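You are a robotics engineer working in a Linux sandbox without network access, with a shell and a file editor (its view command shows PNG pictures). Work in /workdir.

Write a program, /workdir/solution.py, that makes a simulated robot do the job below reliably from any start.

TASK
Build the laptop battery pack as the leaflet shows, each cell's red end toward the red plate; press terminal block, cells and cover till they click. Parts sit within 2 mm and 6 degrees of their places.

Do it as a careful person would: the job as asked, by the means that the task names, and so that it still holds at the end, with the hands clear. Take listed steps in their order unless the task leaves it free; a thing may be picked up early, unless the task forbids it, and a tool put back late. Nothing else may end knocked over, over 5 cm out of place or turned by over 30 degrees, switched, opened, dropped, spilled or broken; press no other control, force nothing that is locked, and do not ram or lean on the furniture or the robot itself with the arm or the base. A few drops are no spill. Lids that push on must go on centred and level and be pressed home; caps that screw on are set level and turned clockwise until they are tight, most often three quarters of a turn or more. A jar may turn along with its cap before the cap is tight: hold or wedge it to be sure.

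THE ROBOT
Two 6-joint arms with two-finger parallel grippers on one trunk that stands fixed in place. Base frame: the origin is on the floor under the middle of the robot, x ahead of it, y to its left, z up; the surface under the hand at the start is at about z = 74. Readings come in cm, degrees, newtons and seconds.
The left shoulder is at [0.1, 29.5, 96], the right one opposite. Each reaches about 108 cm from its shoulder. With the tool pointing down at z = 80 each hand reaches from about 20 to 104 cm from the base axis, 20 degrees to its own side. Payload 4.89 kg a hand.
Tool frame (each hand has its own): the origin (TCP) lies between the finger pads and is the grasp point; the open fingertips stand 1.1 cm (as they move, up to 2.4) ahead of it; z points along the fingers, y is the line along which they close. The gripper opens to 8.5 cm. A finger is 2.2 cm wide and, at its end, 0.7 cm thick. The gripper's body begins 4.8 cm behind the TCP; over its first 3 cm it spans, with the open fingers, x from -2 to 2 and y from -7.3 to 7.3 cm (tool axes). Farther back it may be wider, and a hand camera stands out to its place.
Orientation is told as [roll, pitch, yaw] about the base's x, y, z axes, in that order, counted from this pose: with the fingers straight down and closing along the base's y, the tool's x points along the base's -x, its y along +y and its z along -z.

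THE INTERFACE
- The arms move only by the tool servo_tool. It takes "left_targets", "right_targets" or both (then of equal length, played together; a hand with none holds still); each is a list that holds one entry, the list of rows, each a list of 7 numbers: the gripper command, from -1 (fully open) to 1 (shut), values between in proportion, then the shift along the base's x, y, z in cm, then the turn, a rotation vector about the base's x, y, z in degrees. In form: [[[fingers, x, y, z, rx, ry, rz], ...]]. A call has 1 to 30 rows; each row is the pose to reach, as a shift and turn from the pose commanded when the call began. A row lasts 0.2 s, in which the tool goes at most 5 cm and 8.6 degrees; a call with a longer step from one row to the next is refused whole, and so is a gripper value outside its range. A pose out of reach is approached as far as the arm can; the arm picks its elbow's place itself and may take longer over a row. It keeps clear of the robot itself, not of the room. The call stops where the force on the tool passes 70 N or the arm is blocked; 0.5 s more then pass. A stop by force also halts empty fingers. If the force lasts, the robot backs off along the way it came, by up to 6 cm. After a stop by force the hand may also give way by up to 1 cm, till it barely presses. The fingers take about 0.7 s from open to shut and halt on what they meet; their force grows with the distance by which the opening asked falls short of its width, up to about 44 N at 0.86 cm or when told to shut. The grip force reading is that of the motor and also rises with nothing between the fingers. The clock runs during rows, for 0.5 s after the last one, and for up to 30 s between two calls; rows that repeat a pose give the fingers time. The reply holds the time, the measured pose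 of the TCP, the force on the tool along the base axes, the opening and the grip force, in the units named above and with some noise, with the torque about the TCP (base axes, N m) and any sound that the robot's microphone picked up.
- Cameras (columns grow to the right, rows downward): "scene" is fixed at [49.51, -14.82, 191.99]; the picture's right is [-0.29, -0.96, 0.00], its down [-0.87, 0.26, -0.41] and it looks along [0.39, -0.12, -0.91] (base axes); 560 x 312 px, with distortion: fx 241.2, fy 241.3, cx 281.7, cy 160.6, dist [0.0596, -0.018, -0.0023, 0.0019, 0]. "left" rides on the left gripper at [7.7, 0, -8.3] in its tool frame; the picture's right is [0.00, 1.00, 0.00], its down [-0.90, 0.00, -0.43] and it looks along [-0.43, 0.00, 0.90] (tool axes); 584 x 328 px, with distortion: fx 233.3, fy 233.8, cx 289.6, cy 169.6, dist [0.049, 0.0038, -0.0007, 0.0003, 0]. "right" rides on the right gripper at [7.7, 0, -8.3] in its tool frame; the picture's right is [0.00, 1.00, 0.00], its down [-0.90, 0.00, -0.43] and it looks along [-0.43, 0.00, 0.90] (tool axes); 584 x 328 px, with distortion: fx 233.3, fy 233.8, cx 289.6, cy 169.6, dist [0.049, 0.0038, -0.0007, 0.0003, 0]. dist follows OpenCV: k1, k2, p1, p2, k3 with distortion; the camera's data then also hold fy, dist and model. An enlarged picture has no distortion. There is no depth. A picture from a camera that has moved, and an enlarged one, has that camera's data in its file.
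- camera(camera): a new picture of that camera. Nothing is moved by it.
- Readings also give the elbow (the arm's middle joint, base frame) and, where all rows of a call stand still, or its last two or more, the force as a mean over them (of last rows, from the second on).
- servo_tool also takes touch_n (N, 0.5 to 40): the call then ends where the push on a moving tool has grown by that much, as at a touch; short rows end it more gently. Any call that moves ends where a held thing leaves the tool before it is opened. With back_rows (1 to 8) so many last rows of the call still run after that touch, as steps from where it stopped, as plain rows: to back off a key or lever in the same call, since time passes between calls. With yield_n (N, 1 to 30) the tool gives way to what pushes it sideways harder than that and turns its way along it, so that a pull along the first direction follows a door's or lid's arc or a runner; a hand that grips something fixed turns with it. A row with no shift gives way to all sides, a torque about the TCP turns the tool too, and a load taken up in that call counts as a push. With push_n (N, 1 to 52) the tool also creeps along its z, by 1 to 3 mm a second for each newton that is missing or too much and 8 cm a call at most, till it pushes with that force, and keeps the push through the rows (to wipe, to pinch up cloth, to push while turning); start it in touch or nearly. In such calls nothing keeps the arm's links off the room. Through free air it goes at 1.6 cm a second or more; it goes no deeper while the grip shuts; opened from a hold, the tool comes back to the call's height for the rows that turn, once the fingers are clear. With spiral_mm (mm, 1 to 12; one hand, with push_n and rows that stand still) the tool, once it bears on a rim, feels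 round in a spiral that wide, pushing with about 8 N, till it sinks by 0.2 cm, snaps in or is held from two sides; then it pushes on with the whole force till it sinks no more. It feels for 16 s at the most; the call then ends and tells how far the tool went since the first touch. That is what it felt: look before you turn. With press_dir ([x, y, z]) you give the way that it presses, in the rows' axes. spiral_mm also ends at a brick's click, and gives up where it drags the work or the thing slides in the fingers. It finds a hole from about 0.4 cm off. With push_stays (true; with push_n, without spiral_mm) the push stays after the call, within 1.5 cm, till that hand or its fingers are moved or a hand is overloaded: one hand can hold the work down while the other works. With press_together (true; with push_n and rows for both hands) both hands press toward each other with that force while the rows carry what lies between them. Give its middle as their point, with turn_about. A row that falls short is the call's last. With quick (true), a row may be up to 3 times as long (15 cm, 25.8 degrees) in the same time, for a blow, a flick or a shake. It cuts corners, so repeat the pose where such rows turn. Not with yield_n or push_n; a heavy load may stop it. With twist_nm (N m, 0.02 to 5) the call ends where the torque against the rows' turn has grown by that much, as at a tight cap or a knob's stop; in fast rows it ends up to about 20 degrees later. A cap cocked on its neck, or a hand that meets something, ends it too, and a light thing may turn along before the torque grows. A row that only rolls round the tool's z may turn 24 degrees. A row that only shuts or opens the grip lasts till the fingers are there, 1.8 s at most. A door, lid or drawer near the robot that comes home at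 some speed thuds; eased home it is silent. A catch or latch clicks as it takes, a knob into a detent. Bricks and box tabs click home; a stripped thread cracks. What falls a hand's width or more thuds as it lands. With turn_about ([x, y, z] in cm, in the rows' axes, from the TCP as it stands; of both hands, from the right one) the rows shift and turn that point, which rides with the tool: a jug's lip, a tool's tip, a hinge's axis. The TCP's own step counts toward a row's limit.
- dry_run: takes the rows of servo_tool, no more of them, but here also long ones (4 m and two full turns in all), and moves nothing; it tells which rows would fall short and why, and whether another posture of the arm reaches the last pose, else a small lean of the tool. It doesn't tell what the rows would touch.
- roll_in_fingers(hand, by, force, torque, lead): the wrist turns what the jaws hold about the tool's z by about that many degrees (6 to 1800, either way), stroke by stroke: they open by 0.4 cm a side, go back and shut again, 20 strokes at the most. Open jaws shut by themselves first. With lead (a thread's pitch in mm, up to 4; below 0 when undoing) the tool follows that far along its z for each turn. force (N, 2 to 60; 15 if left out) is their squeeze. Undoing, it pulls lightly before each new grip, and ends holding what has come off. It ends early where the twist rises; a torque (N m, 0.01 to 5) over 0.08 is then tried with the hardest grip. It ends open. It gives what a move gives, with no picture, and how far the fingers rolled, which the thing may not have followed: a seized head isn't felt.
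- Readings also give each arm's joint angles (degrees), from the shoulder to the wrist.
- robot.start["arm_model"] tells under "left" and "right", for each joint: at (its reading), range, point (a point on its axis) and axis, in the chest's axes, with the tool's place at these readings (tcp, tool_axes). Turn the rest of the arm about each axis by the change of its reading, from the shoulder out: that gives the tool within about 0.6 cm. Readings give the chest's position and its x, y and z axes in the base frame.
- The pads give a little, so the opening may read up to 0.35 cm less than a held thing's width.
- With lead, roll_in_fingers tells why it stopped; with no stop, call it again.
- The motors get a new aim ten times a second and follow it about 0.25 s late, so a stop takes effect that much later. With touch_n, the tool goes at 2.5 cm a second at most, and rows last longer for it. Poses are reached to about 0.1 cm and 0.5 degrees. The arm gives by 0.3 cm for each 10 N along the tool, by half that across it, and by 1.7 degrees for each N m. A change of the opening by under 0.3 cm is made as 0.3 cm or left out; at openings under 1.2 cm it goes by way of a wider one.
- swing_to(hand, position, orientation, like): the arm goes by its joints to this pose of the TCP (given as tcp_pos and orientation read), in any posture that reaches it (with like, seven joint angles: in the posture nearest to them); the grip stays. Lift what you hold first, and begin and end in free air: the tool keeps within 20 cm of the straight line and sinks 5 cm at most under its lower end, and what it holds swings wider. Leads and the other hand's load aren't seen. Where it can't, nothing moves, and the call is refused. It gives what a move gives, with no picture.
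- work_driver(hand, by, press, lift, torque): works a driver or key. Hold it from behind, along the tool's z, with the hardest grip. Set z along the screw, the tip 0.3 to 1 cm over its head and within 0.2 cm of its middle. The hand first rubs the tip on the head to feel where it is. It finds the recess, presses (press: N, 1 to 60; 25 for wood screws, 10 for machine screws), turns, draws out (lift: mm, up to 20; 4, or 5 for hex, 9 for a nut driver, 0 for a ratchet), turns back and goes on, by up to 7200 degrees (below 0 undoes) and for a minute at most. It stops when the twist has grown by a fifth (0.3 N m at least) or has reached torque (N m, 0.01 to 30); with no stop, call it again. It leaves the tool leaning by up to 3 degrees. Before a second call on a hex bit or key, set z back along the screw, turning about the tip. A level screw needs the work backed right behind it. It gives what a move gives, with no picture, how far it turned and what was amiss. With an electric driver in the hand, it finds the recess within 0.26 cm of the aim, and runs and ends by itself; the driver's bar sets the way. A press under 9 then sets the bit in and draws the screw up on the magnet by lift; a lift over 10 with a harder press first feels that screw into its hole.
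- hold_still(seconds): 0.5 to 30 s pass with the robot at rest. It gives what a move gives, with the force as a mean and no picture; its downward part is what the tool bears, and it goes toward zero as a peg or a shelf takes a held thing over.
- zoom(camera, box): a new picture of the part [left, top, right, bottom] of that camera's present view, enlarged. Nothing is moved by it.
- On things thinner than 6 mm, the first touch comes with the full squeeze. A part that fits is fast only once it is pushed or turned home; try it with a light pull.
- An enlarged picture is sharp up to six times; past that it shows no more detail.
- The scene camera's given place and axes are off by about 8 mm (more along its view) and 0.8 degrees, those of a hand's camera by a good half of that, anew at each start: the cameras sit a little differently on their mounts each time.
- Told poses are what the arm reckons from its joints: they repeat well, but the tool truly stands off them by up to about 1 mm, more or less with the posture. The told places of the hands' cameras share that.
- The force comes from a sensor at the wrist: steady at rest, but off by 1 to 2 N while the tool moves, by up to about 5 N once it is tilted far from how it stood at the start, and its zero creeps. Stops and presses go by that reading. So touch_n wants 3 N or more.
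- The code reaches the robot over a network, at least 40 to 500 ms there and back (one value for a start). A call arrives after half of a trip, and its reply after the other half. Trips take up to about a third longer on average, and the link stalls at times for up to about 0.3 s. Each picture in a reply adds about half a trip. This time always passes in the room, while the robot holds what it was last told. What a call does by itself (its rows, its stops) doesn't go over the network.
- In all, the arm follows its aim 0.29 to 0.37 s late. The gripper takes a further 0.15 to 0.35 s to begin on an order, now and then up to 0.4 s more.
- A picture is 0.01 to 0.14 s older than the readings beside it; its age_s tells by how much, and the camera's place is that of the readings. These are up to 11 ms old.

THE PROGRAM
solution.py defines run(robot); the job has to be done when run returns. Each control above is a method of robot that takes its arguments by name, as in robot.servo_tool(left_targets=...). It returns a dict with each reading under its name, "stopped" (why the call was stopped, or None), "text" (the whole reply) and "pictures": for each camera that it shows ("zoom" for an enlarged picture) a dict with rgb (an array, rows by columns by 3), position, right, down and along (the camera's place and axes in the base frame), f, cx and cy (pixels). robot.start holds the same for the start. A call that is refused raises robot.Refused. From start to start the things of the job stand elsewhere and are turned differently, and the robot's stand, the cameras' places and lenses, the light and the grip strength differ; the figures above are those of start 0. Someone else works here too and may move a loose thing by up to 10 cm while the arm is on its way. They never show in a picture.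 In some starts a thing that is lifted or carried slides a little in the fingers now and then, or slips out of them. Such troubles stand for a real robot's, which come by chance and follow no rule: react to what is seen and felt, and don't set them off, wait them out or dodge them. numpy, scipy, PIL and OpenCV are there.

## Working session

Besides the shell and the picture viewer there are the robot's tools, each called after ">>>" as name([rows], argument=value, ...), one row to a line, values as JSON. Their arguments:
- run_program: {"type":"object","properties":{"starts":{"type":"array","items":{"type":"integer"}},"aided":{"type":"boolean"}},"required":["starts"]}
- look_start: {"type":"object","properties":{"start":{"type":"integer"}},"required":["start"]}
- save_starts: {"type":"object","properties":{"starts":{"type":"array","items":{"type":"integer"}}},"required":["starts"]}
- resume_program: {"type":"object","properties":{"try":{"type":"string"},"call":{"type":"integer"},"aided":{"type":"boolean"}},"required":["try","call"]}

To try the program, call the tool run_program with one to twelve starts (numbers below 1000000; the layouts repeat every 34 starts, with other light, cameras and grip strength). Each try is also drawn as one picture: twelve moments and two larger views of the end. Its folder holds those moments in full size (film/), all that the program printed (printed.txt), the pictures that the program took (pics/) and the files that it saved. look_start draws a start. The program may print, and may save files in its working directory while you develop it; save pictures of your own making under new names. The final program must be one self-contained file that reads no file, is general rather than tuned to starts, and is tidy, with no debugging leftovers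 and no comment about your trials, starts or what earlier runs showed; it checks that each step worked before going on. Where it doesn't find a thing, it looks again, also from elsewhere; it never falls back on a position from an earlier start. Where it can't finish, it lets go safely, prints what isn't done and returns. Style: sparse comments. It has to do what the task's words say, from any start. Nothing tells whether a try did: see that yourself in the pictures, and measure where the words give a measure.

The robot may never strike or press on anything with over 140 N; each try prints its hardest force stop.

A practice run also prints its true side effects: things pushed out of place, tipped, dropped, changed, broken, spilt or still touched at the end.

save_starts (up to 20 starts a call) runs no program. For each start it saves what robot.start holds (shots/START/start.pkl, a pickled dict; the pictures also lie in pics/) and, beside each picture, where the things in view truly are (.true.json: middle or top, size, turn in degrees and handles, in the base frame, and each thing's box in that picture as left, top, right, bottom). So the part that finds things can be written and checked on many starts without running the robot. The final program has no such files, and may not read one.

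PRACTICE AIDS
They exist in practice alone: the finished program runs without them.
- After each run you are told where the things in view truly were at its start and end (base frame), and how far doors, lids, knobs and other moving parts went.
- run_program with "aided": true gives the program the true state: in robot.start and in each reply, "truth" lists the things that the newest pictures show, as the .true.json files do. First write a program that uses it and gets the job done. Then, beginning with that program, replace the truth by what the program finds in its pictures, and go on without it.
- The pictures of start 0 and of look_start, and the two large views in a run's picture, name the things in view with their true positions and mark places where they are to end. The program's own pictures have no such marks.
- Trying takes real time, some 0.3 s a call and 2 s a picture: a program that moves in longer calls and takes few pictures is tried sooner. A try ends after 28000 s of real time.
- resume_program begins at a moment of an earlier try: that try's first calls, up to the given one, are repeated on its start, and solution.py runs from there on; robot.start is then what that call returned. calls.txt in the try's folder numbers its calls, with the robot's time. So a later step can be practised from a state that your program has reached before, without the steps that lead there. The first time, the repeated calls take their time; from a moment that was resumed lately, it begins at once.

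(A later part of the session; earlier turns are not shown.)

```bash
cd /workdir/dev; cat build.sh; cat p1_core.py
```

```text
#!/bin/sh
cd /workdir
if [ "$1" = final ]; then cat dev/p1_core.py dev/p2_see.py dev/p3_work.py > solution.py
else cat dev/p1_core.py dev/p2_see.py dev/p3_work.py dev/dbg.py $1 > solution.py; fi
python3 -c "import solution" && python3 -m pyflakes solution.py 2>/dev/null; wc -l solution.py
"""Builds the laptop battery pack with the right arm and its camera. Units: cm, degrees, N."""
from copy import copy
from itertools import product

import cv2
import numpy as np
from scipy.optimize import least_squares
from scipy.spatial.transform import Rotation

BENCH_Z = 74.0
UP = np.array([0.0, 0.0, 1.0])

# Shell frame: on its floor, x toward the terminals, y toward the board's channel.
FLOOR = 0.63
PLATE_PITCH = 7.0
ROW_Y = 1.075
RIB_TOP = 0.8
SHELL_MIDDLE = (1.0, 0.475)
MARKS = [(kind, bay * PLATE_PITCH + dx, row * ROW_Y)
         for bay in (-1, 0, 1) for kind, dx in (("-", -1.917), ("+", 1.807)) for row in (-1, 1)]


class Failed(Exception):
    """A step that could not be finished."""


class Dropped(Exception):
    """The held part has left the fingers."""


def wrap(angle):
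    return (angle + 180.0) % 360.0 - 180.0


def unit(v):
    return v / np.maximum(np.linalg.norm(v, axis=-1, keepdims=True), 1e-9)


def turned(rotation_vector):
    return Rotation.from_rotvec(rotation_vector, degrees=True).as_matrix()


def swing(a, b):
    """The shortest turn, as a rotation vector, from one direction to another."""
    normal = np.cross(a, b)
    return unit(normal) * np.degrees(np.arctan2(np.linalg.norm(normal), np.dot(a, b)))


class Pose:
    def __init__(self, p, R):
        self.p, self.R = np.array(p, float), np.array(R, float)

    def __matmul__(self, other):
        if isinstance(other, Pose):
            return Pose(self.p + self.R @ other.p, self.R @ other.R)
        return np.asarray(other, float) @ self.R.T + self.p

    def inv(self):
        return Pose(-self.R.T @ self.p, self.R.T)

    def nudged(self, d):
        """Shifted and turned along its own axes."""
        return self @ Pose(d[:3], turned(d[3:6]))

    def raised(self, dz):
        return Pose(self.p + [0, 0, dz], self.R)

    def levelled(self):
        return at(*self.p, self.yaw)

    def turn_to(self, other):
        return Rotation.from_matrix(other.R @ self.R.T).as_rotvec(degrees=True)

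    def near(self, other, distance, angle):
        return np.linalg.norm(other.p - self.p) < distance and np.linalg.norm(self.turn_to(other)) < angle

    @property
    def tilt(self):
        return float(np.linalg.norm(swing(UP, self.R[:, 2])))

    @property
    def yaw(self):
        return float(np.degrees(np.arctan2(self.R[1, 0], self.R[0, 0])))


def at(x=0.0, y=0.0, z=0.0, yaw=0.0, pitch=0.0, roll=0.0):
    return Pose((x, y, z), Rotation.from_euler("xyz", (roll, pitch, yaw), degrees=True).as_matrix())


def told_camera(picture):
    return Pose(picture["position"], np.array([picture[k] for k in ("right", "down", "along")]).T)


class View:
    """An enlarged (undistorted) picture with the pose of its camera."""

    def __init__(self, picture, correction, cast, grip, opening):
        self.rgb = cv2.GaussianBlur(np.float32(picture["rgb"] / cast), (0, 0), 0.7)
        self.f, self.centre = picture["f"], np.array([picture["cx"], picture["cy"]])
        self.told = told_camera(picture)
        self.camera = self.told @ correction
        self.grip = grip
        self.clear = self.past_fingers(opening)

    def past_fingers(self, opening):
        """1 where the hand's own fingers hide nothing."""
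        clear = np.ones(self.rgb.shape[:2], np.float32)
        for low, high in finger_boxes(opening, 0.05):
            box = (low + high) / 2 + corners(1, 1, -1, 1) * (high - low) / 2
            for side in (-1, 1):
                uv = np.clip(self.project(self.grip @ (box * (1, side, 1))), -2e4, 2e4)
                cv2.fillConvexPoly(clear, cv2.convexHull(np.round(uv).astype(np.int32)), 0)
        return clear

    def unmasked(self):
        view = copy(self)
        view.clear = np.ones_like(self.clear)
        return view

    def project(self, points):
        q = self.camera.inv() @ points
        return q[..., :2] / np.maximum(q[..., 2:], 0.1) * self.f + self.centre

    def sample(self, uv):
        """Colours at these pixels, and whether they are in plain view."""
        u, v = np.asarray(uv, np.float32).transpose(2, 0, 1)
        return (cv2.remap(self.rgb, u, v, cv2.INTER_LINEAR, borderMode=cv2.BORDER_REPLICATE),
                cv2.remap(self.clear, u, v, cv2.INTER_LINEAR, borderValue=0) > 0.99)

    def rays(self, uv):
        return np.concatenate([(uv - self.centre) / self.f, np.ones_like(uv[..., :1])], -1) @ self.camera.R.T

    def flat(self, frame, half_x, half_y, scale):
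        """The frame's xy plane seen square on (columns along x, rows along y) and where it is in view."""
        return self.sample(self.project(frame @ plane_grid(half_x, half_y, scale)))


def plane_grid(half_x, half_y, scale):
    nx, ny = int(round(half_x * scale)), int(round(half_y * scale))
    x, y = np.meshgrid(np.arange(-nx, nx + 1) / scale, np.arange(-ny, ny + 1) / scale)
    return np.dstack([x, y, np.zeros_like(x)])


def tip_depth(opening):
    """How far the fingertips stand below the TCP."""
    return float(np.interp(opening, [0, 1.25, 2.1, 3.0, 4.2, 5.4, 6.4, 7.5, 8.5],
                           [2.39, 2.41, 2.38, 2.34, 2.19, 2.0, 1.79, 1.47, 1.07]))


def finger_boxes(opening, margin=0.0):
    """Pad, back and knuckle of the finger on the grip frame's +y side, as lowest and highest corners."""
    y, z = opening / 2, -tip_depth(opening)
    boxes = (((-1.1, y, z), (1.1, y + 0.65, z + 3.8)),
             ((-1.1, y + 0.6, z + 0.62), (1.1, y + 1.28, z + 3.8)),
             ((-1.8, y, z + 3.7), (1.8, y + 1.4, z + 5.0)),
             ((-1.0, y + 1.2, z + 3.8), (1.0, y + 3.2, z + 5.2)),
             ((-1.8, min(y, 1.5), z + 5.0), (1.8, max(y + 3.5, 6.0), 7.0)))
    return [(np.subtract(low, margin), np.add(high, margin)) for low, high in boxes]


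class Hand:
    """One arm. Its grip frame sits at the TCP: x away from the camera, y across the jaws, z up the tool."""

    def __init__(self, robot, side):
        self.robot, self.side, self.reply = robot, side, robot.start
        model = robot.start["arm_model"][side]
        point, axis = np.array(model["point"]), np.array(model["axis"])
        self.shoulder = point[0] + robot.start["chest position"]
        self.arm_length = np.linalg.norm(point[3] - point[0]) + np.linalg.norm(point[4] - point[3])
        self.wrist_offset = (point[5] - point[4]) @ axis[1]
        self.wrist_length = abs((point[6] - point[5]) @ axis[5])
        self.tool_length = abs((model["tcp"] - point[5]) @ axis[6])
        self.lens = robot.start["pictures"][side]
        self.mount = self.pose.inv() @ told_camera(self.lens)
        self.correction, self.cast = at(), np.ones(3)
        self.aim = self.numbers(self.pose)
        self.fingers, self.load_width, self.clicks = -1.0, None, 0

    def read(self, name):
        return np.array(self.reply[f"{self.side}_{name}"], float)

    @property
    def pose(self):
        return at(*self.read("tcp_pos"), *self.read("orientation")[::-1])

    @property
    def commanded(self):
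        return self.posed(self.aim)

    @property
    def opening(self):
        return float(self.read("width"))

    def posture(self, pose):
        """The reach that the arm has to spare in this pose, and the angle of its last joint."""
        up = pose.R[:, 2]
        wrist = pose.p + self.tool_length * up - self.shoulder
        first = np.arctan2(wrist[1], wrist[0]) - np.arcsin(np.clip(self.wrist_offset / np.hypot(*wrist[:2]), -1, 1))
        lateral = np.array([-np.sin(first), np.cos(first), 0])
        link = unit(np.cross(lateral, up))
        spare = self.arm_length - np.linalg.norm(wrist - self.wrist_offset * lateral - self.wrist_length * link)
        return spare, np.degrees(np.arctan2(pose.R[:, 0] @ np.cross(up, link), pose.R[:, 0] @ link))

    def reaches(self, pose, margin=0.7):
        spare, last = self.posture(pose)
        return spare > margin and abs(last) < 168

    def within_reach(self, pose):
        """The pose, drawn in and turned back as far as the arm needs."""
        while self.posture(pose)[0] < 1.0:
            pose = Pose(pose.p + 0.5 * unit((self.shoulder - pose.p) * (1, 1, 0)), pose.R)
        last = self.posture(pose)[1]
        return pose @ at(yaw=np.clip(last, -167, 167) - last)

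    def numbers(self, pose):
        """Place, tilt and spin, the spin counted so that the last joint stays between its stops."""
        tilt = swing(UP, pose.R[:, 2])
        spin, last = Pose(pose.p, turned(-tilt) @ pose.R).yaw, self.posture(pose)[1]
        return np.r_[pose.p, tilt[:2], last + wrap(spin - last)]

    @staticmethod
    def posed(numbers):
        return Pose(numbers[:3], turned([*numbers[3:5], 0]) @ at(yaw=numbers[5]).R)

    def follow_reading(self):
        self.aim = self.numbers(self.pose)

    def note(self, reply):
        self.reply = {**self.reply, **reply}
        self.clicks += sum(line.startswith("heard") and ("snap" in line or "click" in line)
                           for line in reply["text"].split("\n"))

    def play(self, aims, **options):
        start = self.commanded
        rows = [[float(v) for v in (self.fingers, *(a[:3] - start.p), *start.turn_to(self.posed(a)))] for a in aims]
        self.note(self.robot.servo_tool(**{f"{self.side}_targets": [rows]}, **options))
        stopped = self.reply["stopped"]
        self.aim = aims[-1]
        if stopped or "push_n" in options or not self.pose.near(self.commanded, 0.6, 2.0):
            self.follow_reading()
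        if self.load_width and ("left the tool" in (stopped or "") or self.opening < 0.5 * self.load_width):
            self.load_width = None
            raise Dropped
        return stopped

    def move(self, *poses, step=4.0, **options):
        """Straight lines through the poses; returns why it stopped early, if it did."""
        aims, last = [], self.aim
        for pose in poses:
            goal = self.numbers(pose)
            d = goal - last
            n = int(np.ceil(max(np.linalg.norm(d[:3]) / step, (np.linalg.norm(d[3:5]) + abs(d[5])) / 8.0) - 0.01))
            aims += [last + d * k / n for k in range(1, n + 1)]
            last = goal
        aims.append(last)
        while aims:
            n = 1
            while n < min(30, len(aims)) and np.abs(aims[n][3:] - self.aim[3:]).sum() < 160:
                n += 1
            stopped = self.play(aims[:n], **options)
            if stopped:
                return stopped
            aims = aims[n:]
        return None

    def touch(self, pose, force=4.0, step=0.25):
        return self.move(pose, step=step, touch_n=force)

    def press(self, force):
        self.play([self.aim] * 7, push_n=force)

    def aim_fingers(self, opening):
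        """The opening that the fingers take with the next move."""
        self.fingers, self.load_width = float(np.clip(1 - 2 * opening / 8.5, -1, 1)), None

    def set_opening(self, opening):
        self.aim_fingers(opening)
        self.play([self.aim] * 3)

    def camera_at(self, grip):
        return grip @ self.mount @ self.correction

    def facing(self, point, yaw, pitch, distance):
        """The grip pose from which the camera looks straight at the point."""
        grip = at(yaw=yaw, pitch=pitch)
        return self.within_reach(Pose(point - self.camera_at(grip) @ (0, 0, distance), grip.R))

    def zoom(self, box):
        box = [float(v) for v in box]
        self.note(self.robot.zoom(camera=self.side, box=box))
        return View(self.reply["pictures"]["zoom"], self.correction, self.cast, self.pose, self.opening)

    def look(self, points, margin=8.0):
        """A picture enlarged on these points."""
        q = self.camera_at(self.pose).inv() @ np.asarray(points, float)
        xy = q[:, :2] / np.maximum(q[:, 2:], 1.0)
        bend = self.lens.get("dist", [0.0])[0]
        uv = xy * (1 + bend * (xy ** 2).sum(1, keepdims=True)) * self.lens["f"] + [self.lens["cx"], self.lens["cy"]]
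        size = np.array(self.lens["rgb"].shape[1::-1], float)
        low, high = np.clip(uv.min(0) - margin, 0, size), np.clip(uv.max(0) + margin, 0, size)
        half = size / 2 * np.clip(((high - low) / size).max(), 1 / 6, 1)
        middle = np.clip((low + high) / 2, half, size - half)
        return self.zoom([*(middle - half), *(middle + half)])


def corners(half_x, half_y, *heights):
    return np.array([(sx * half_x, sy * half_y, z) for sx in (-1, 1) for sy in (-1, 1) for z in heights or (0,)])


# ---------------------------------------------------------------- finding the shell

def paint(half_x, half_y, scale, boxes, yaw=0.0):
    """A soft-edged picture of rectangles (x, y, half x, half y, value), turned by yaw."""
    q = at(yaw=-yaw) @ plane_grid(half_x, half_y, scale)
    picture = np.zeros(q.shape[:2], np.float32)
    for x, y, hx, hy, value in boxes:
        cover = (np.clip((hx - np.abs(q[..., 0] - x)) * scale + 0.5, 0, 1)
                 * np.clip((hy - np.abs(q[..., 1] - y)) * scale + 0.5, 0, 1))
        picture += (cover * (value - picture)).astype(np.float32)
    return picture


def mark_boxes(kind, x=0.0, y=0.0):
    return [(x, y, 0.62, 0.125, 1), (x, y, 0.125, 0.62, 1)] if kind == "+" else [(x, y, 0.485, 0.125, 1)]


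def mark_channel(rgb, kind):
    return np.ascontiguousarray(rgb[..., 0] - rgb[..., 1] if kind == "+" else rgb[..., 2])


def peak(score, scale):
    """The best value of a match and its offset from the middle, finer than a pixel."""
    row, column = np.unravel_index(np.argmax(score), score.shape)
    offset = []
    for line, i in ((score[row], column), (score[:, column], row)):
        fine = 0.0
        if 0 < i < len(line) - 1:
            fine = 0.5 * (line[i - 1] - line[i + 1]) / min(line[i - 1] - 2 * line[i] + line[i + 1], -1e-9)
        offset.append((i + fine - (len(line) - 1) / 2) / scale)
    return float(score[row, column]), offset


def match_shell(view, frame, reach, yaws, scale):
    """Slides the pattern of plus and minus marks over the frame's plane."""
    best = (-1.0, frame)
    patterns = {kind: cv2.GaussianBlur(paint(10.0, 2.0, scale, [
        b for k, x, y in MARKS if k == kind for b in mark_boxes(k, x, y)]), (0, 0), 1.0) for kind in "+-"}
    for yaw in yaws:
        plane = frame @ at(yaw=yaw)
        rgb, seen = view.flat(plane, 10.0 + reach, 2.0 + reach, scale)
        rgb[~seen] = np.median(rgb[seen], axis=0) if seen.any() else 0
        score = sum(np.nan_to_num(cv2.matchTemplate(mark_channel(rgb, kind), patterns[kind], cv2.TM_CCOEFF_NORMED))
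                    for kind in "+-") / 2
        value, offset = peak(score, scale)
        if value > best[0]:
            best = (value, plane @ at(*offset))
    return best


def read_marks(view, shell):
    """Pairs of (mark in the shell's frame, ray from the camera) for the marks in plain view."""
    found = []
    for kind, x, y in MARKS:
        half_y = 0.66 if kind == "+" else 0.3
        rgb, seen = view.flat(shell @ at(x, y), 1.0, half_y + 0.2, 40)
        pattern = cv2.GaussianBlur(paint(0.8, half_y, 40, mark_boxes(kind)), (0, 0), 1.5)
        value, offset = peak(cv2.matchTemplate(mark_channel(rgb, kind), pattern, cv2.TM_CCOEFF_NORMED), 40)
        if seen.all() and value > 0.88 and max(np.abs(offset)) < 0.19:
            ray = view.camera.inv() @ (shell @ (x + offset[0], y + offset[1], 0))
            found.append((np.array([x, y, 0.0]), ray[:2] / ray[2]))
    return found


def adjust(sightings, shell, floor_z=None):
    """The camera's true seat on its mount and the shell's pose, from marks seen in several poses."""
    def misses(x):
        correction, frame = at().nudged(x[:6]), shell @ at(*x[6:])
        out = [x[:6] * 0.01, [0.0 if floor_z is None else 5 * (frame.p[2] - floor_z)]]
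        for told, marks in sightings:
            q = (told @ correction).inv() @ (frame @ np.array([m[0] for m in marks]))
            out.append((q[:, :2] - np.array([m[1] for m in marks]) * q[:, 2:]).ravel())
        return np.concatenate(out)

    fit = least_squares(misses, np.zeros(10), loss="soft_l1", f_scale=0.02)
    return at().nudged(fit.x[:6]), shell @ at(*fit.x[6:]), float(np.std(fit.fun[7:]))


def find_shell(hand):
    for x, y in ((54, -30), (62, -20), (44, -30), (58, -45), (54, -5)):
        hand.move(at(x, y, 114))
        view = hand.zoom([90, 10, 494, 237])
        value, shell = match_shell(view, at(x + 14, y, BENCH_Z + FLOOR), 32, np.arange(-180, 180, 3.0), 4)
        if value < 0.4:
            continue
        view = hand.look(shell @ corners(13, 4))
        value, shell = match_shell(view, shell, 1.5, np.arange(-4, 4.1, 1.0), 10)
        if value > 0.55:
            return shell
    raise Failed("the shell was not found")


def calibrate(hand, shell):
    sightings, greys = [], []
    across = wrap(shell.yaw + 90) if abs(wrap(shell.yaw + 90)) <= 90 else wrap(shell.yaw - 90)
    for x, turn, pitch, distance in ((0, 90, 25, 22), (0, 90, 0, 18), (-8, 0, 0, 16), (0, 0, 0, 17), (8, 0, 0, 16),
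                                     (0, -90, 0, 18), (0, -90, 25, 22), (0, 0, -20, 24)):
        if hand.move(hand.facing(shell @ (x, 0, 0), across + turn, pitch, distance)):
            continue
        view = hand.look(shell @ (corners(10.5, 2.5) if turn == 0 else corners(7, 2.5)))
        value, seen = match_shell(view, shell, 1.3, np.arange(-2, 2.1, 0.5), 15)
        marks = read_marks(view, seen)
        if len(marks) >= 4:
            sightings.append((view.told, marks))
            rgb, shown = view.sample(view.project(seen @ np.array([[(x, y, 0) for x in (-7, 0, 7)] for y in (-ROW_Y, ROW_Y)])))
            greys += list(rgb[shown] / rgb[shown][:, 1:2])
    if len(sightings) < 4:
        raise Failed("the marks in the shell could not be read")
    hand.correction, shell, scatter = adjust(sightings, shell)
    if scatter > 0.05:
        raise Failed("the marks in the shell do not agree from view to view")
    hand.cast = np.median(greys, axis=0) / (1.01, 1.0, 1.02)
    rib = at(*shell.p[:2], shell.p[2] + RIB_TOP + tip_depth(0), across)
    hand.set_opening(0)
    hand.move(rib.raised(4.0), rib.raised(1.0))
    touched = hand.touch(rib.raised(-0.9), 3.0, 0.2)
    if touched:
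        hand.press(4.0)
    floor_z = shell.p[2] + hand.pose.p[2] - rib.p[2]
    hand.move(rib.raised(5))
    if touched and abs(floor_z - shell.p[2]) < 0.4:
        hand.correction, shell, _ = adjust(sightings, shell, floor_z)
    return shell
```

```bash
cd /workdir/dev; cat p2_see.py
```

```text
# ---------------------------------------------------------------- seeing the parts

CELL_RADIUS, CELL_BAND = 0.91, 2.22
LABEL = [(-9.5, -2.0), (3.5, -2.0), (3.5, 2.0), (-9.5, 2.0)]
ARROW = [(9.0, -1.0), (11.4, 0.0), (9.0, 1.0)]


class Part:
    """A part's own frame: at its middle, x along it (toward a cell's red end, the cover's arrow), z up."""

    def __init__(self, name, paint, size):
        self.name, self.paint, self.half = name, paint, np.array(size) / 2

    def box(self, margin=0.0):
        x, y, z = self.half + margin
        return corners(x, y, -z, z)


RED, BLUE, LINK = (Part(name, paint, (4.18, 0.34, 1.7)) for name, paint in (
    ("plus plate", "red"), ("minus plate", "blue"), ("link plate", "yellow")))
BOARD = Part("protection board", "green", (11.0, 0.18, 1.7))
BLOCK = Part("terminal block", "pale", (2.6, 1.3, 1.5))
CELL = Part("cell", "teal", (6.5, 2 * CELL_RADIUS, 2 * CELL_RADIUS))
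COVER = Part("cover", "dark", (24.8, 5.6, 1.2))


def ramp(value, zero, one):
    return np.clip((value - zero) / (one - zero), 0, 1)


def likeness(rgb, paint):
    """0 to 1: how well the colours go with a paint, whatever the shade."""
    r, g, b = np.moveaxis(rgb + 6, -1, 0)
    cool, warm = (g - r) / (g + r), (g - b) / (g + b)
    if paint == "red":
        return ramp(cool, -0.19, -0.32)
    if paint == "yellow":
        return ramp(warm + 0.8 * cool, 0.125, 0.23) * ramp(cool, 0.03, -0.01) * ramp(cool, -0.25, -0.18)
    if paint == "blue":
        return ramp(warm, -0.07, -0.15) * ramp(b - r, 12, 25)
    if paint == "teal":
        return ramp(cool, 0.03, 0.16) * ramp(warm, -0.08, -0.02)
    if paint == "green":
        return ramp(cool, 0.02, 0.08) * ramp(warm, 0.0, 0.05)
    if paint == "bright":
        return b / 150
    if paint == "pale":
        return 2.5 * np.log(b)
    grey = ramp(np.abs(r - b) / (r + b), 0.19, 0.1) * ramp(np.abs(cool), 0.1, 0.06)
    return grey * ramp(g, *{"white": (90, 200), "dark": (180, 120)}[paint])


def segment(paint, a, b, inner, crease=False):
    """Edge samples: (paint on the inner side, is it a crease, points, tangents, steps toward that side)."""
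    a, b = np.array(a, float), np.array(b, float)
    length = np.linalg.norm(b - a)
    n = int(np.clip(length / 0.4 + 3, 4, 16))
    points = a + (b - a) * np.linspace(0, 1, n + 2)[1:-1, None]
    return paint, crease, points, np.tile(unit(b - a), (n, 1)), np.tile(unit(inner - (a + b) / 2), (n, 1))


def arc(paint, x, radius, first, last, axial, radial):
    angle = np.linspace(first, last, 11)[1:-1]
    out = np.c_[0 * angle, np.cos(angle), np.sin(angle)]
    return paint, False, out * radius + (x, 0, 0), np.cross((1, 0, 0), out), out * radial + (axial, 0, 0)


def polygon(paint, points):
    points = np.array(points, float)
    return [segment(paint, a, b, points.mean(0)) for a, b in zip(points, np.roll(points, -1, 0))]


def box_outline(part, eye, creases=True, bevel=0.03):
    edges = []
    for a in range(3):
        b, c = (a + 1) % 3, (a + 2) % 3
        for sb, sc in ((-1, -1), (-1, 1), (1, -1), (1, 1)):
            sign = np.zeros(3)
            sign[[b, c]] = sb, sc
            facing = int((sign * eye > part.half).sum())
            if facing == 1 or facing == 2 and creases:
                middle, along = sign * (part.half - bevel), np.eye(3)[a]
                out = unit(np.cross(along, eye - middle)) if facing == 1 else unit(sign)
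                out *= np.sign(out @ sign)
                middle = middle + bevel * out
                reach = along * part.half
                edges.append(segment(part.paint, middle - reach, middle + reach, middle - sign, facing == 2))
    return edges


def cell_outline(eye):
    length, radius = CELL.half[0], CELL_RADIUS
    front = np.arctan2(eye[2], eye[1])
    spread = np.arccos(min(radius / np.hypot(*eye[1:]), 1.0))
    edges = [arc("red", CELL_BAND, radius, front - spread, front + spread, 1, 0)]
    for angle in (front - spread, front + spread):
        rim = np.array([0, np.cos(angle), np.sin(angle)]) * radius
        for paint, first, last in (("teal", -length, CELL_BAND - 0.1), ("red", CELL_BAND, length - 0.1)):
            edges.append(segment(paint, rim + (first, 0, 0), rim + (last, 0, 0), ((first + last) / 2, 0, 0)))
    for paint, end, cap in (("teal", -1, 0.7), ("red", 1, 0.755)):
        if end * eye[0] > length:
            edges.append(arc(paint, end * length, cap, front - spread, front + spread, 0, 1))
        else:
            edges.append(arc(paint, end * (length - 0.055), radius - 0.02, front - spread, front + spread, -end, 0))
    return edges


def outline(part, eye):
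    """The edges of a part that show from this point of its own frame."""
    if part is CELL:
        return cell_outline(eye)
    edges = box_outline(part, eye, creases=part is not COVER)
    z = part.half[2]
    if part is COVER and eye[2] > z:
        edges += polygon("white", [(*p, z) for p in LABEL]) + polygon("white", [(*p, z) for p in ARROW])
    return edges


def find_edges(view, part, pose, reach):
    """Searches across each edge of the model. Gives the points in plain view, the normals of the
    planes from the camera through the edges found there, and how much each one counts (0: none found)."""
    edges = outline(part, pose.inv() @ view.camera.p)
    points, tangents, inward = (np.concatenate([e[k] for e in edges]) for k in (2, 3, 4))
    paints, creases = (np.concatenate([[e[k]] * len(e[2]) for e in edges]) for k in (0, 1))
    uv = view.project(pose @ points)
    along = unit(view.project(pose @ (points + 0.01 * tangents)) - uv)
    across = along[:, ::-1] * (1, -1)
    across *= np.where(((view.project(pose @ (points + 0.01 * inward)) - uv) * across).sum(1) > 0, -1, 1)[:, None]
    scale = view.f / np.linalg.norm(pose @ points - view.camera.p, axis=1)
    step = np.maximum(reach * scale / 16, 0.7)[:, None]
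    index = np.arange(-20, 21)
    rgb, seen = view.sample(uv[:, None] + (step * index)[..., None] * across[:, None])
    like = np.zeros(seen.shape)
    for paint in set(paints):
        like[paints == paint] = likeness(rgb[paints == paint], paint)

    def shifted(values, k):
        return values[:, 4 + k:37 + k]

    inner, outer = (sum(shifted(like, side * k) for k in (2, 3, 4)) / 3 for side in (-1, 1))
    slope = np.pad(np.linalg.norm(rgb[:, 2:] - rgb[:, :-2], axis=2), ((0, 0), (1, 1)))
    before, here, after = (shifted(slope, k) for k in (-1, 0, 1))
    fits = np.where(creases[:, None], np.minimum(inner, outer), inner - outer)
    if part is BLOCK:
        fits = np.minimum(np.abs(inner - outer), 1)
    usable = shifted(seen, -3) & shifted(seen, 3) & (here >= before) & (here > after) & (fits > 0.25) & (here > 4)
    offset = step * index[4:-4] / scale[:, None]
    score = usable * fits * np.sqrt(here) * np.exp(-0.8 * (offset / reach) ** 2)
    rows, best = np.arange(len(uv)), score.argmax(1)
    fine = 0.5 * (before - after)[rows, best] / np.minimum((before - 2 * here + after)[rows, best], -1e-6)
    found = uv + step * (best - 16 + np.clip(fine, -1, 1))[:, None] * across
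    normals = unit(np.cross(view.rays(found), view.rays(found + along)))
    counts = (score[rows, best] > 1e-3) * np.where(creases, 0.4, 1.0)
    keep = (seen[:, 20] | (counts > 0)) & ((counts > 0) | ~creases)
    return points[keep], normals[keep], counts[keep]


def track(part, pose, views, slack, reaches=(0.5, 0.25, 0.12), axes=None):
    """Fits the part's edges to the views. slack: how far it may be off along and about the axes
    (level ones by default). Gives the pose and the share of its edges that were found there."""
    axes = at(yaw=pose.yaw).R if axes is None else axes
    stiffness = 0.03 / (np.array(slack, float) * np.repeat([1, np.pi / 180], 3))
    start, change, share = pose, np.zeros(6), 0.0
    for reach in reaches:
        found = [(*find_edges(view, part, pose, reach), view.camera.p) for view in views]
        points, normals, counts = (np.concatenate([f[k] for f in found]) for k in range(3))
        eyes = np.concatenate([np.tile(f[3], (len(f[0]), 1)) for f in found])
        if (counts > 0).sum() < 4:
            return pose, 0.0
        for softness in (0.6, 0.4, 0.25, 0.25):
            miss = ((pose @ points - eyes) * normals).sum(1)
            weight = np.sqrt(counts) / (1 + (miss / (softness * reach)) ** 2)
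            rows = np.c_[normals @ axes, np.cross(points @ pose.R.T, normals) @ axes] * weight[:, None]
            firm = stiffness * max(1.0, reach / 0.25)
            change += np.linalg.lstsq(np.r_[rows, np.diag(firm)], -np.r_[miss * weight, firm * change], rcond=None)[0]
            pose = Pose(start.p + axes @ change[:3], turned(np.degrees(axes @ change[3:])) @ start.R)
        miss = ((pose @ points - eyes) * normals).sum(1)
        share = float(((counts > 0) & (np.abs(miss) < max(0.06, 0.3 * reach))).mean())
    return pose, share


def patterns(part):
    """Tests from above: a paint, rectangles (x, y, half x, half y) that have it, and such as have not."""
    x = part.half[0]
    if part is CELL:
        return [("teal", [(-0.5, 0, 2.6, 0.7)], [(-3.9, 0, 0.4, 0.7), (2.9, 0, 0.4, 0.7), (0, -1.3, 2, 0.1), (0, 1.3, 2, 0.1)]),
                ("red", [(2.7, 0, 0.35, 0.7)], [(1.4, 0, 0.3, 0.7)])]
    if part is COVER:
        bare = [(6.2, 0, 2.3, 2.4), (-11, 0, 1.1, 2.4)]
        return [("white", [(-3, 0, 6.3, 1.8), (9.7, 0, 0.6, 0.5)], bare), ("dark", bare, [(0, -3.9, x, 0.4), (0, 3.9, x, 0.4)])]
    if part is BLOCK:
        return ([("bright", [(side * 0.95, 0, 0.25, 0.5)], [(side * 1.9, 0, 0.2, 0.6)]) for side in (-1, 1)]
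                + [("bright", [(0, side * 0.25, 1.2, 0.3)], [(0, side * 1.3, 1.3, 0.2)]) for side in (-1, 1)])
    return [(part.paint, [(k * x * 0.38, 0, x * 0.17, 0.15)], [(k * x * 0.38, side * 1.3, x * 0.17, 0.9) for side in (-1, 1)])
            for k in range(-2, 3)]


def mosaic(views, frame, half_x, half_y, scale):
    """The frame's plane, each spot from the camera that looks most squarely on it."""
    points = frame @ plane_grid(half_x, half_y, scale)
    picture, nearest = np.zeros(points.shape, np.float32), np.full(points.shape[:2], np.inf)
    for view in views:
        rgb, seen = view.sample(view.project(points))
        distance = np.linalg.norm(points - view.camera.p, axis=2)
        better = seen & (distance < nearest)
        picture[better], nearest[better] = rgb[better], distance[better]
    return picture, points


def spot(part, views, frame, half_x, half_y):
    """Rough poses of such parts over an area of the bench, as (score, pose), the best first."""
    scale, yaw_step = (4, 4) if part is COVER else (7, 4 if part is BOARD else 10)
    seen_at = {CELL: 1.2, COVER: 1.2, BLOCK: 1.4}.get(part, 1.5)
    rgb, points = mosaic(views, frame.raised(seen_at), half_x, half_y, scale)
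    layers = {colour: np.float32(likeness(rgb, colour)) for colour, _, _ in patterns(part)}
    best, yaws = np.zeros(rgb.shape[:2]), np.zeros(rgb.shape[:2])
    size = part.half[0] + 1.3
    for yaw in range(0, 360 if part in (CELL, COVER) else 180, yaw_step):
        score = np.ones_like(best)
        for colour, *groups in patterns(part):
            has, has_not = (paint(size, size, scale, [(*box, 1) for box in group], yaw) for group in groups)
            kernel = has / has.sum() - has_not / has_not.sum()
            score *= np.maximum(cv2.filter2D(layers[colour], -1, kernel, borderType=cv2.BORDER_CONSTANT), 0)
        score **= 1 / len(patterns(part))
        yaws[score > best] = yaw
        best = np.maximum(best, score)
    found = []
    while best.max() > 0.2 and len(found) < 14:
        i = np.unravel_index(best.argmax(), best.shape)
        pose = at(*points[i][:2], frame.p[2] + part.half[2], frame.yaw + yaws[i])
        found.append((float(best[i]), pose))
        best[(np.abs(pose.inv() @ points)[..., :2] < part.half[:2] * (1.2, 1) + 0.6).all(2)] = 0
    return found


def upright(part, pose):
    """Of the poses in which the part looks the same, the one whose z is the most nearly up."""
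    if part is CELL:
        return at(*pose.p, pose.yaw, -np.degrees(np.arcsin(np.clip(pose.R[2, 0], -1, 1))))
    if part not in (BLOCK, COVER) and pose.R[2, 2] < 0:
        return pose @ at(roll=180)
    return pose


def contacts_agree(views, pose):
    """-1 to 1: whether the block shows its striped contacts where this pose puts them, and only there."""
    x, y, z = BLOCK.half
    along = np.arange(-1.05, 1.05, 0.03)
    strips = [((0, k * y / 2, side * z), (0, 0, side), side > 0 > k) for side in (-1, 1) for k in (-1, 1)]
    strips += [((0, side * y, k * z / 2), (0, side, 0), side < 0 < k) for side in (-1, 1) for k in (-1, 1)]
    total = 0.0
    for view in views:
        for middle, normal, striped in strips:
            rgb, seen = view.sample(view.project(pose @ (middle + along[None, :, None] * (1, 0, 0))))
            if seen.all() and unit(pose.inv() @ view.camera.p) @ normal > 0.25:
                blue = rgb[0, :, 2] + 6
                ripple = abs((blue - blue.mean()) @ np.exp(2j * np.pi * along / 0.3)) / blue.sum()
                shown = ramp(ripple, 0.03, 0.08)
                total += 2 * shown - 1 if striped else -shown
    return float(np.clip(total / len(views), -1, 1))


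def lowest(part, pose):
    """The height of the part's lowest point."""
    if part is CELL:
        return pose.p[2] - CELL_RADIUS - abs(pose.R[2, 0]) * CELL.half[0]
    return (pose @ part.box())[:, 2].min()


def attitudes(part):
    """How a part may lie, as (yaw, pitch, roll, height over the bench): at rest on a face, and propped up."""
    if part is CELL:
        return [(0, 0, 0, 0), (0, 0, 0, 0.5)], [(0, pitch, 0, lift) for pitch in (0, -15, 15) for lift in (0.2, 0.8, 1.6)]
    if part is COVER:
        return [(0, 0, 0, 0)], [(0, 0, 0, 1.2), (0, 0, -15, 0.3), (0, 0, 15, 0.3), (0, -5, 0, 0.3), (0, 5, 0, 0.3)]
    if part is BLOCK:
        ways = [(yaw, 0, roll) for roll in (0, 90, 180, 270) for yaw in (0, 180)]
        ways += [(yaw, pitch, 0) for pitch in (90, -90) for yaw in (0, 90, 180, 270)]
        return [(*way, 0) for way in ways], [(*way, lift) for way in ways for lift in (0.6, 1.4)]
    slopes = (0, -8, 8) if part is BOARD else (0, -25, 25)
    return ([(0, 0, 0, 0.5), (0, 0, 90, 0), (0, 0, 0, 0)],
            [(0, pitch, roll, lift) for pitch in slopes for roll in (0, 90, 45, -45) for lift in (0, 0.6, 1.4)])


def agreement(part, pose, views):
    """The share of the part's edges that the views show in this pose."""
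    return track(part, pose, views, (0.03, 0.03, 0.03, 0.5, 0.5, 0.5), (0.12,))[1]


def recognise(part, views, rough, bench_z):
    """The part's pose, however it lies, and how well it agrees with the views."""
    def start_from(yaw, pitch, roll, lift):
        start = at(0, 0, 0, rough.yaw + yaw, pitch, roll)
        z = bench_z + lift - lowest(part, start)
        return Pose(eye + (rough.p - eye) * (z - eye[2]) / (rough.p[2] - eye[2]), start.R)

    def fitted(start, slack, doubt, reaches=(0.9, 0.5, 0.25)):
        pose, share = track(part, start, views, slack, reaches)
        if share < 0.3:
            return share - 1, pose
        pose, share = track(part, upright(part, pose), views, np.array(slack) / 2, (0.25, 0.12))
        share -= doubt + 0.5 * max(bench_z - 0.15 - lowest(part, pose), 0)
        return share + (0.2 * contacts_agree(views, pose) if part is BLOCK else 0), pose

    eye, (resting, propped) = views[-1].camera.p, attitudes(part)
    fits = [fitted(start_from(*way), (1, 1, 0.05, 0.5, 0.5, 15), 0.0) for way in resting]
    fits.append(fitted(rough, (0.4, 0.4, 0.3, 8, 8, 8), 0.04, (0.4,)))
    if max(fit[0] for fit in fits) < 0.8:
        fits += [fitted(start_from(*way), (1, 1, 0.4, 15, 10, 15), 0.08) for way in propped]
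    share, pose = max(fits, key=lambda fit: fit[0])
    return upright(part, pose), share
```

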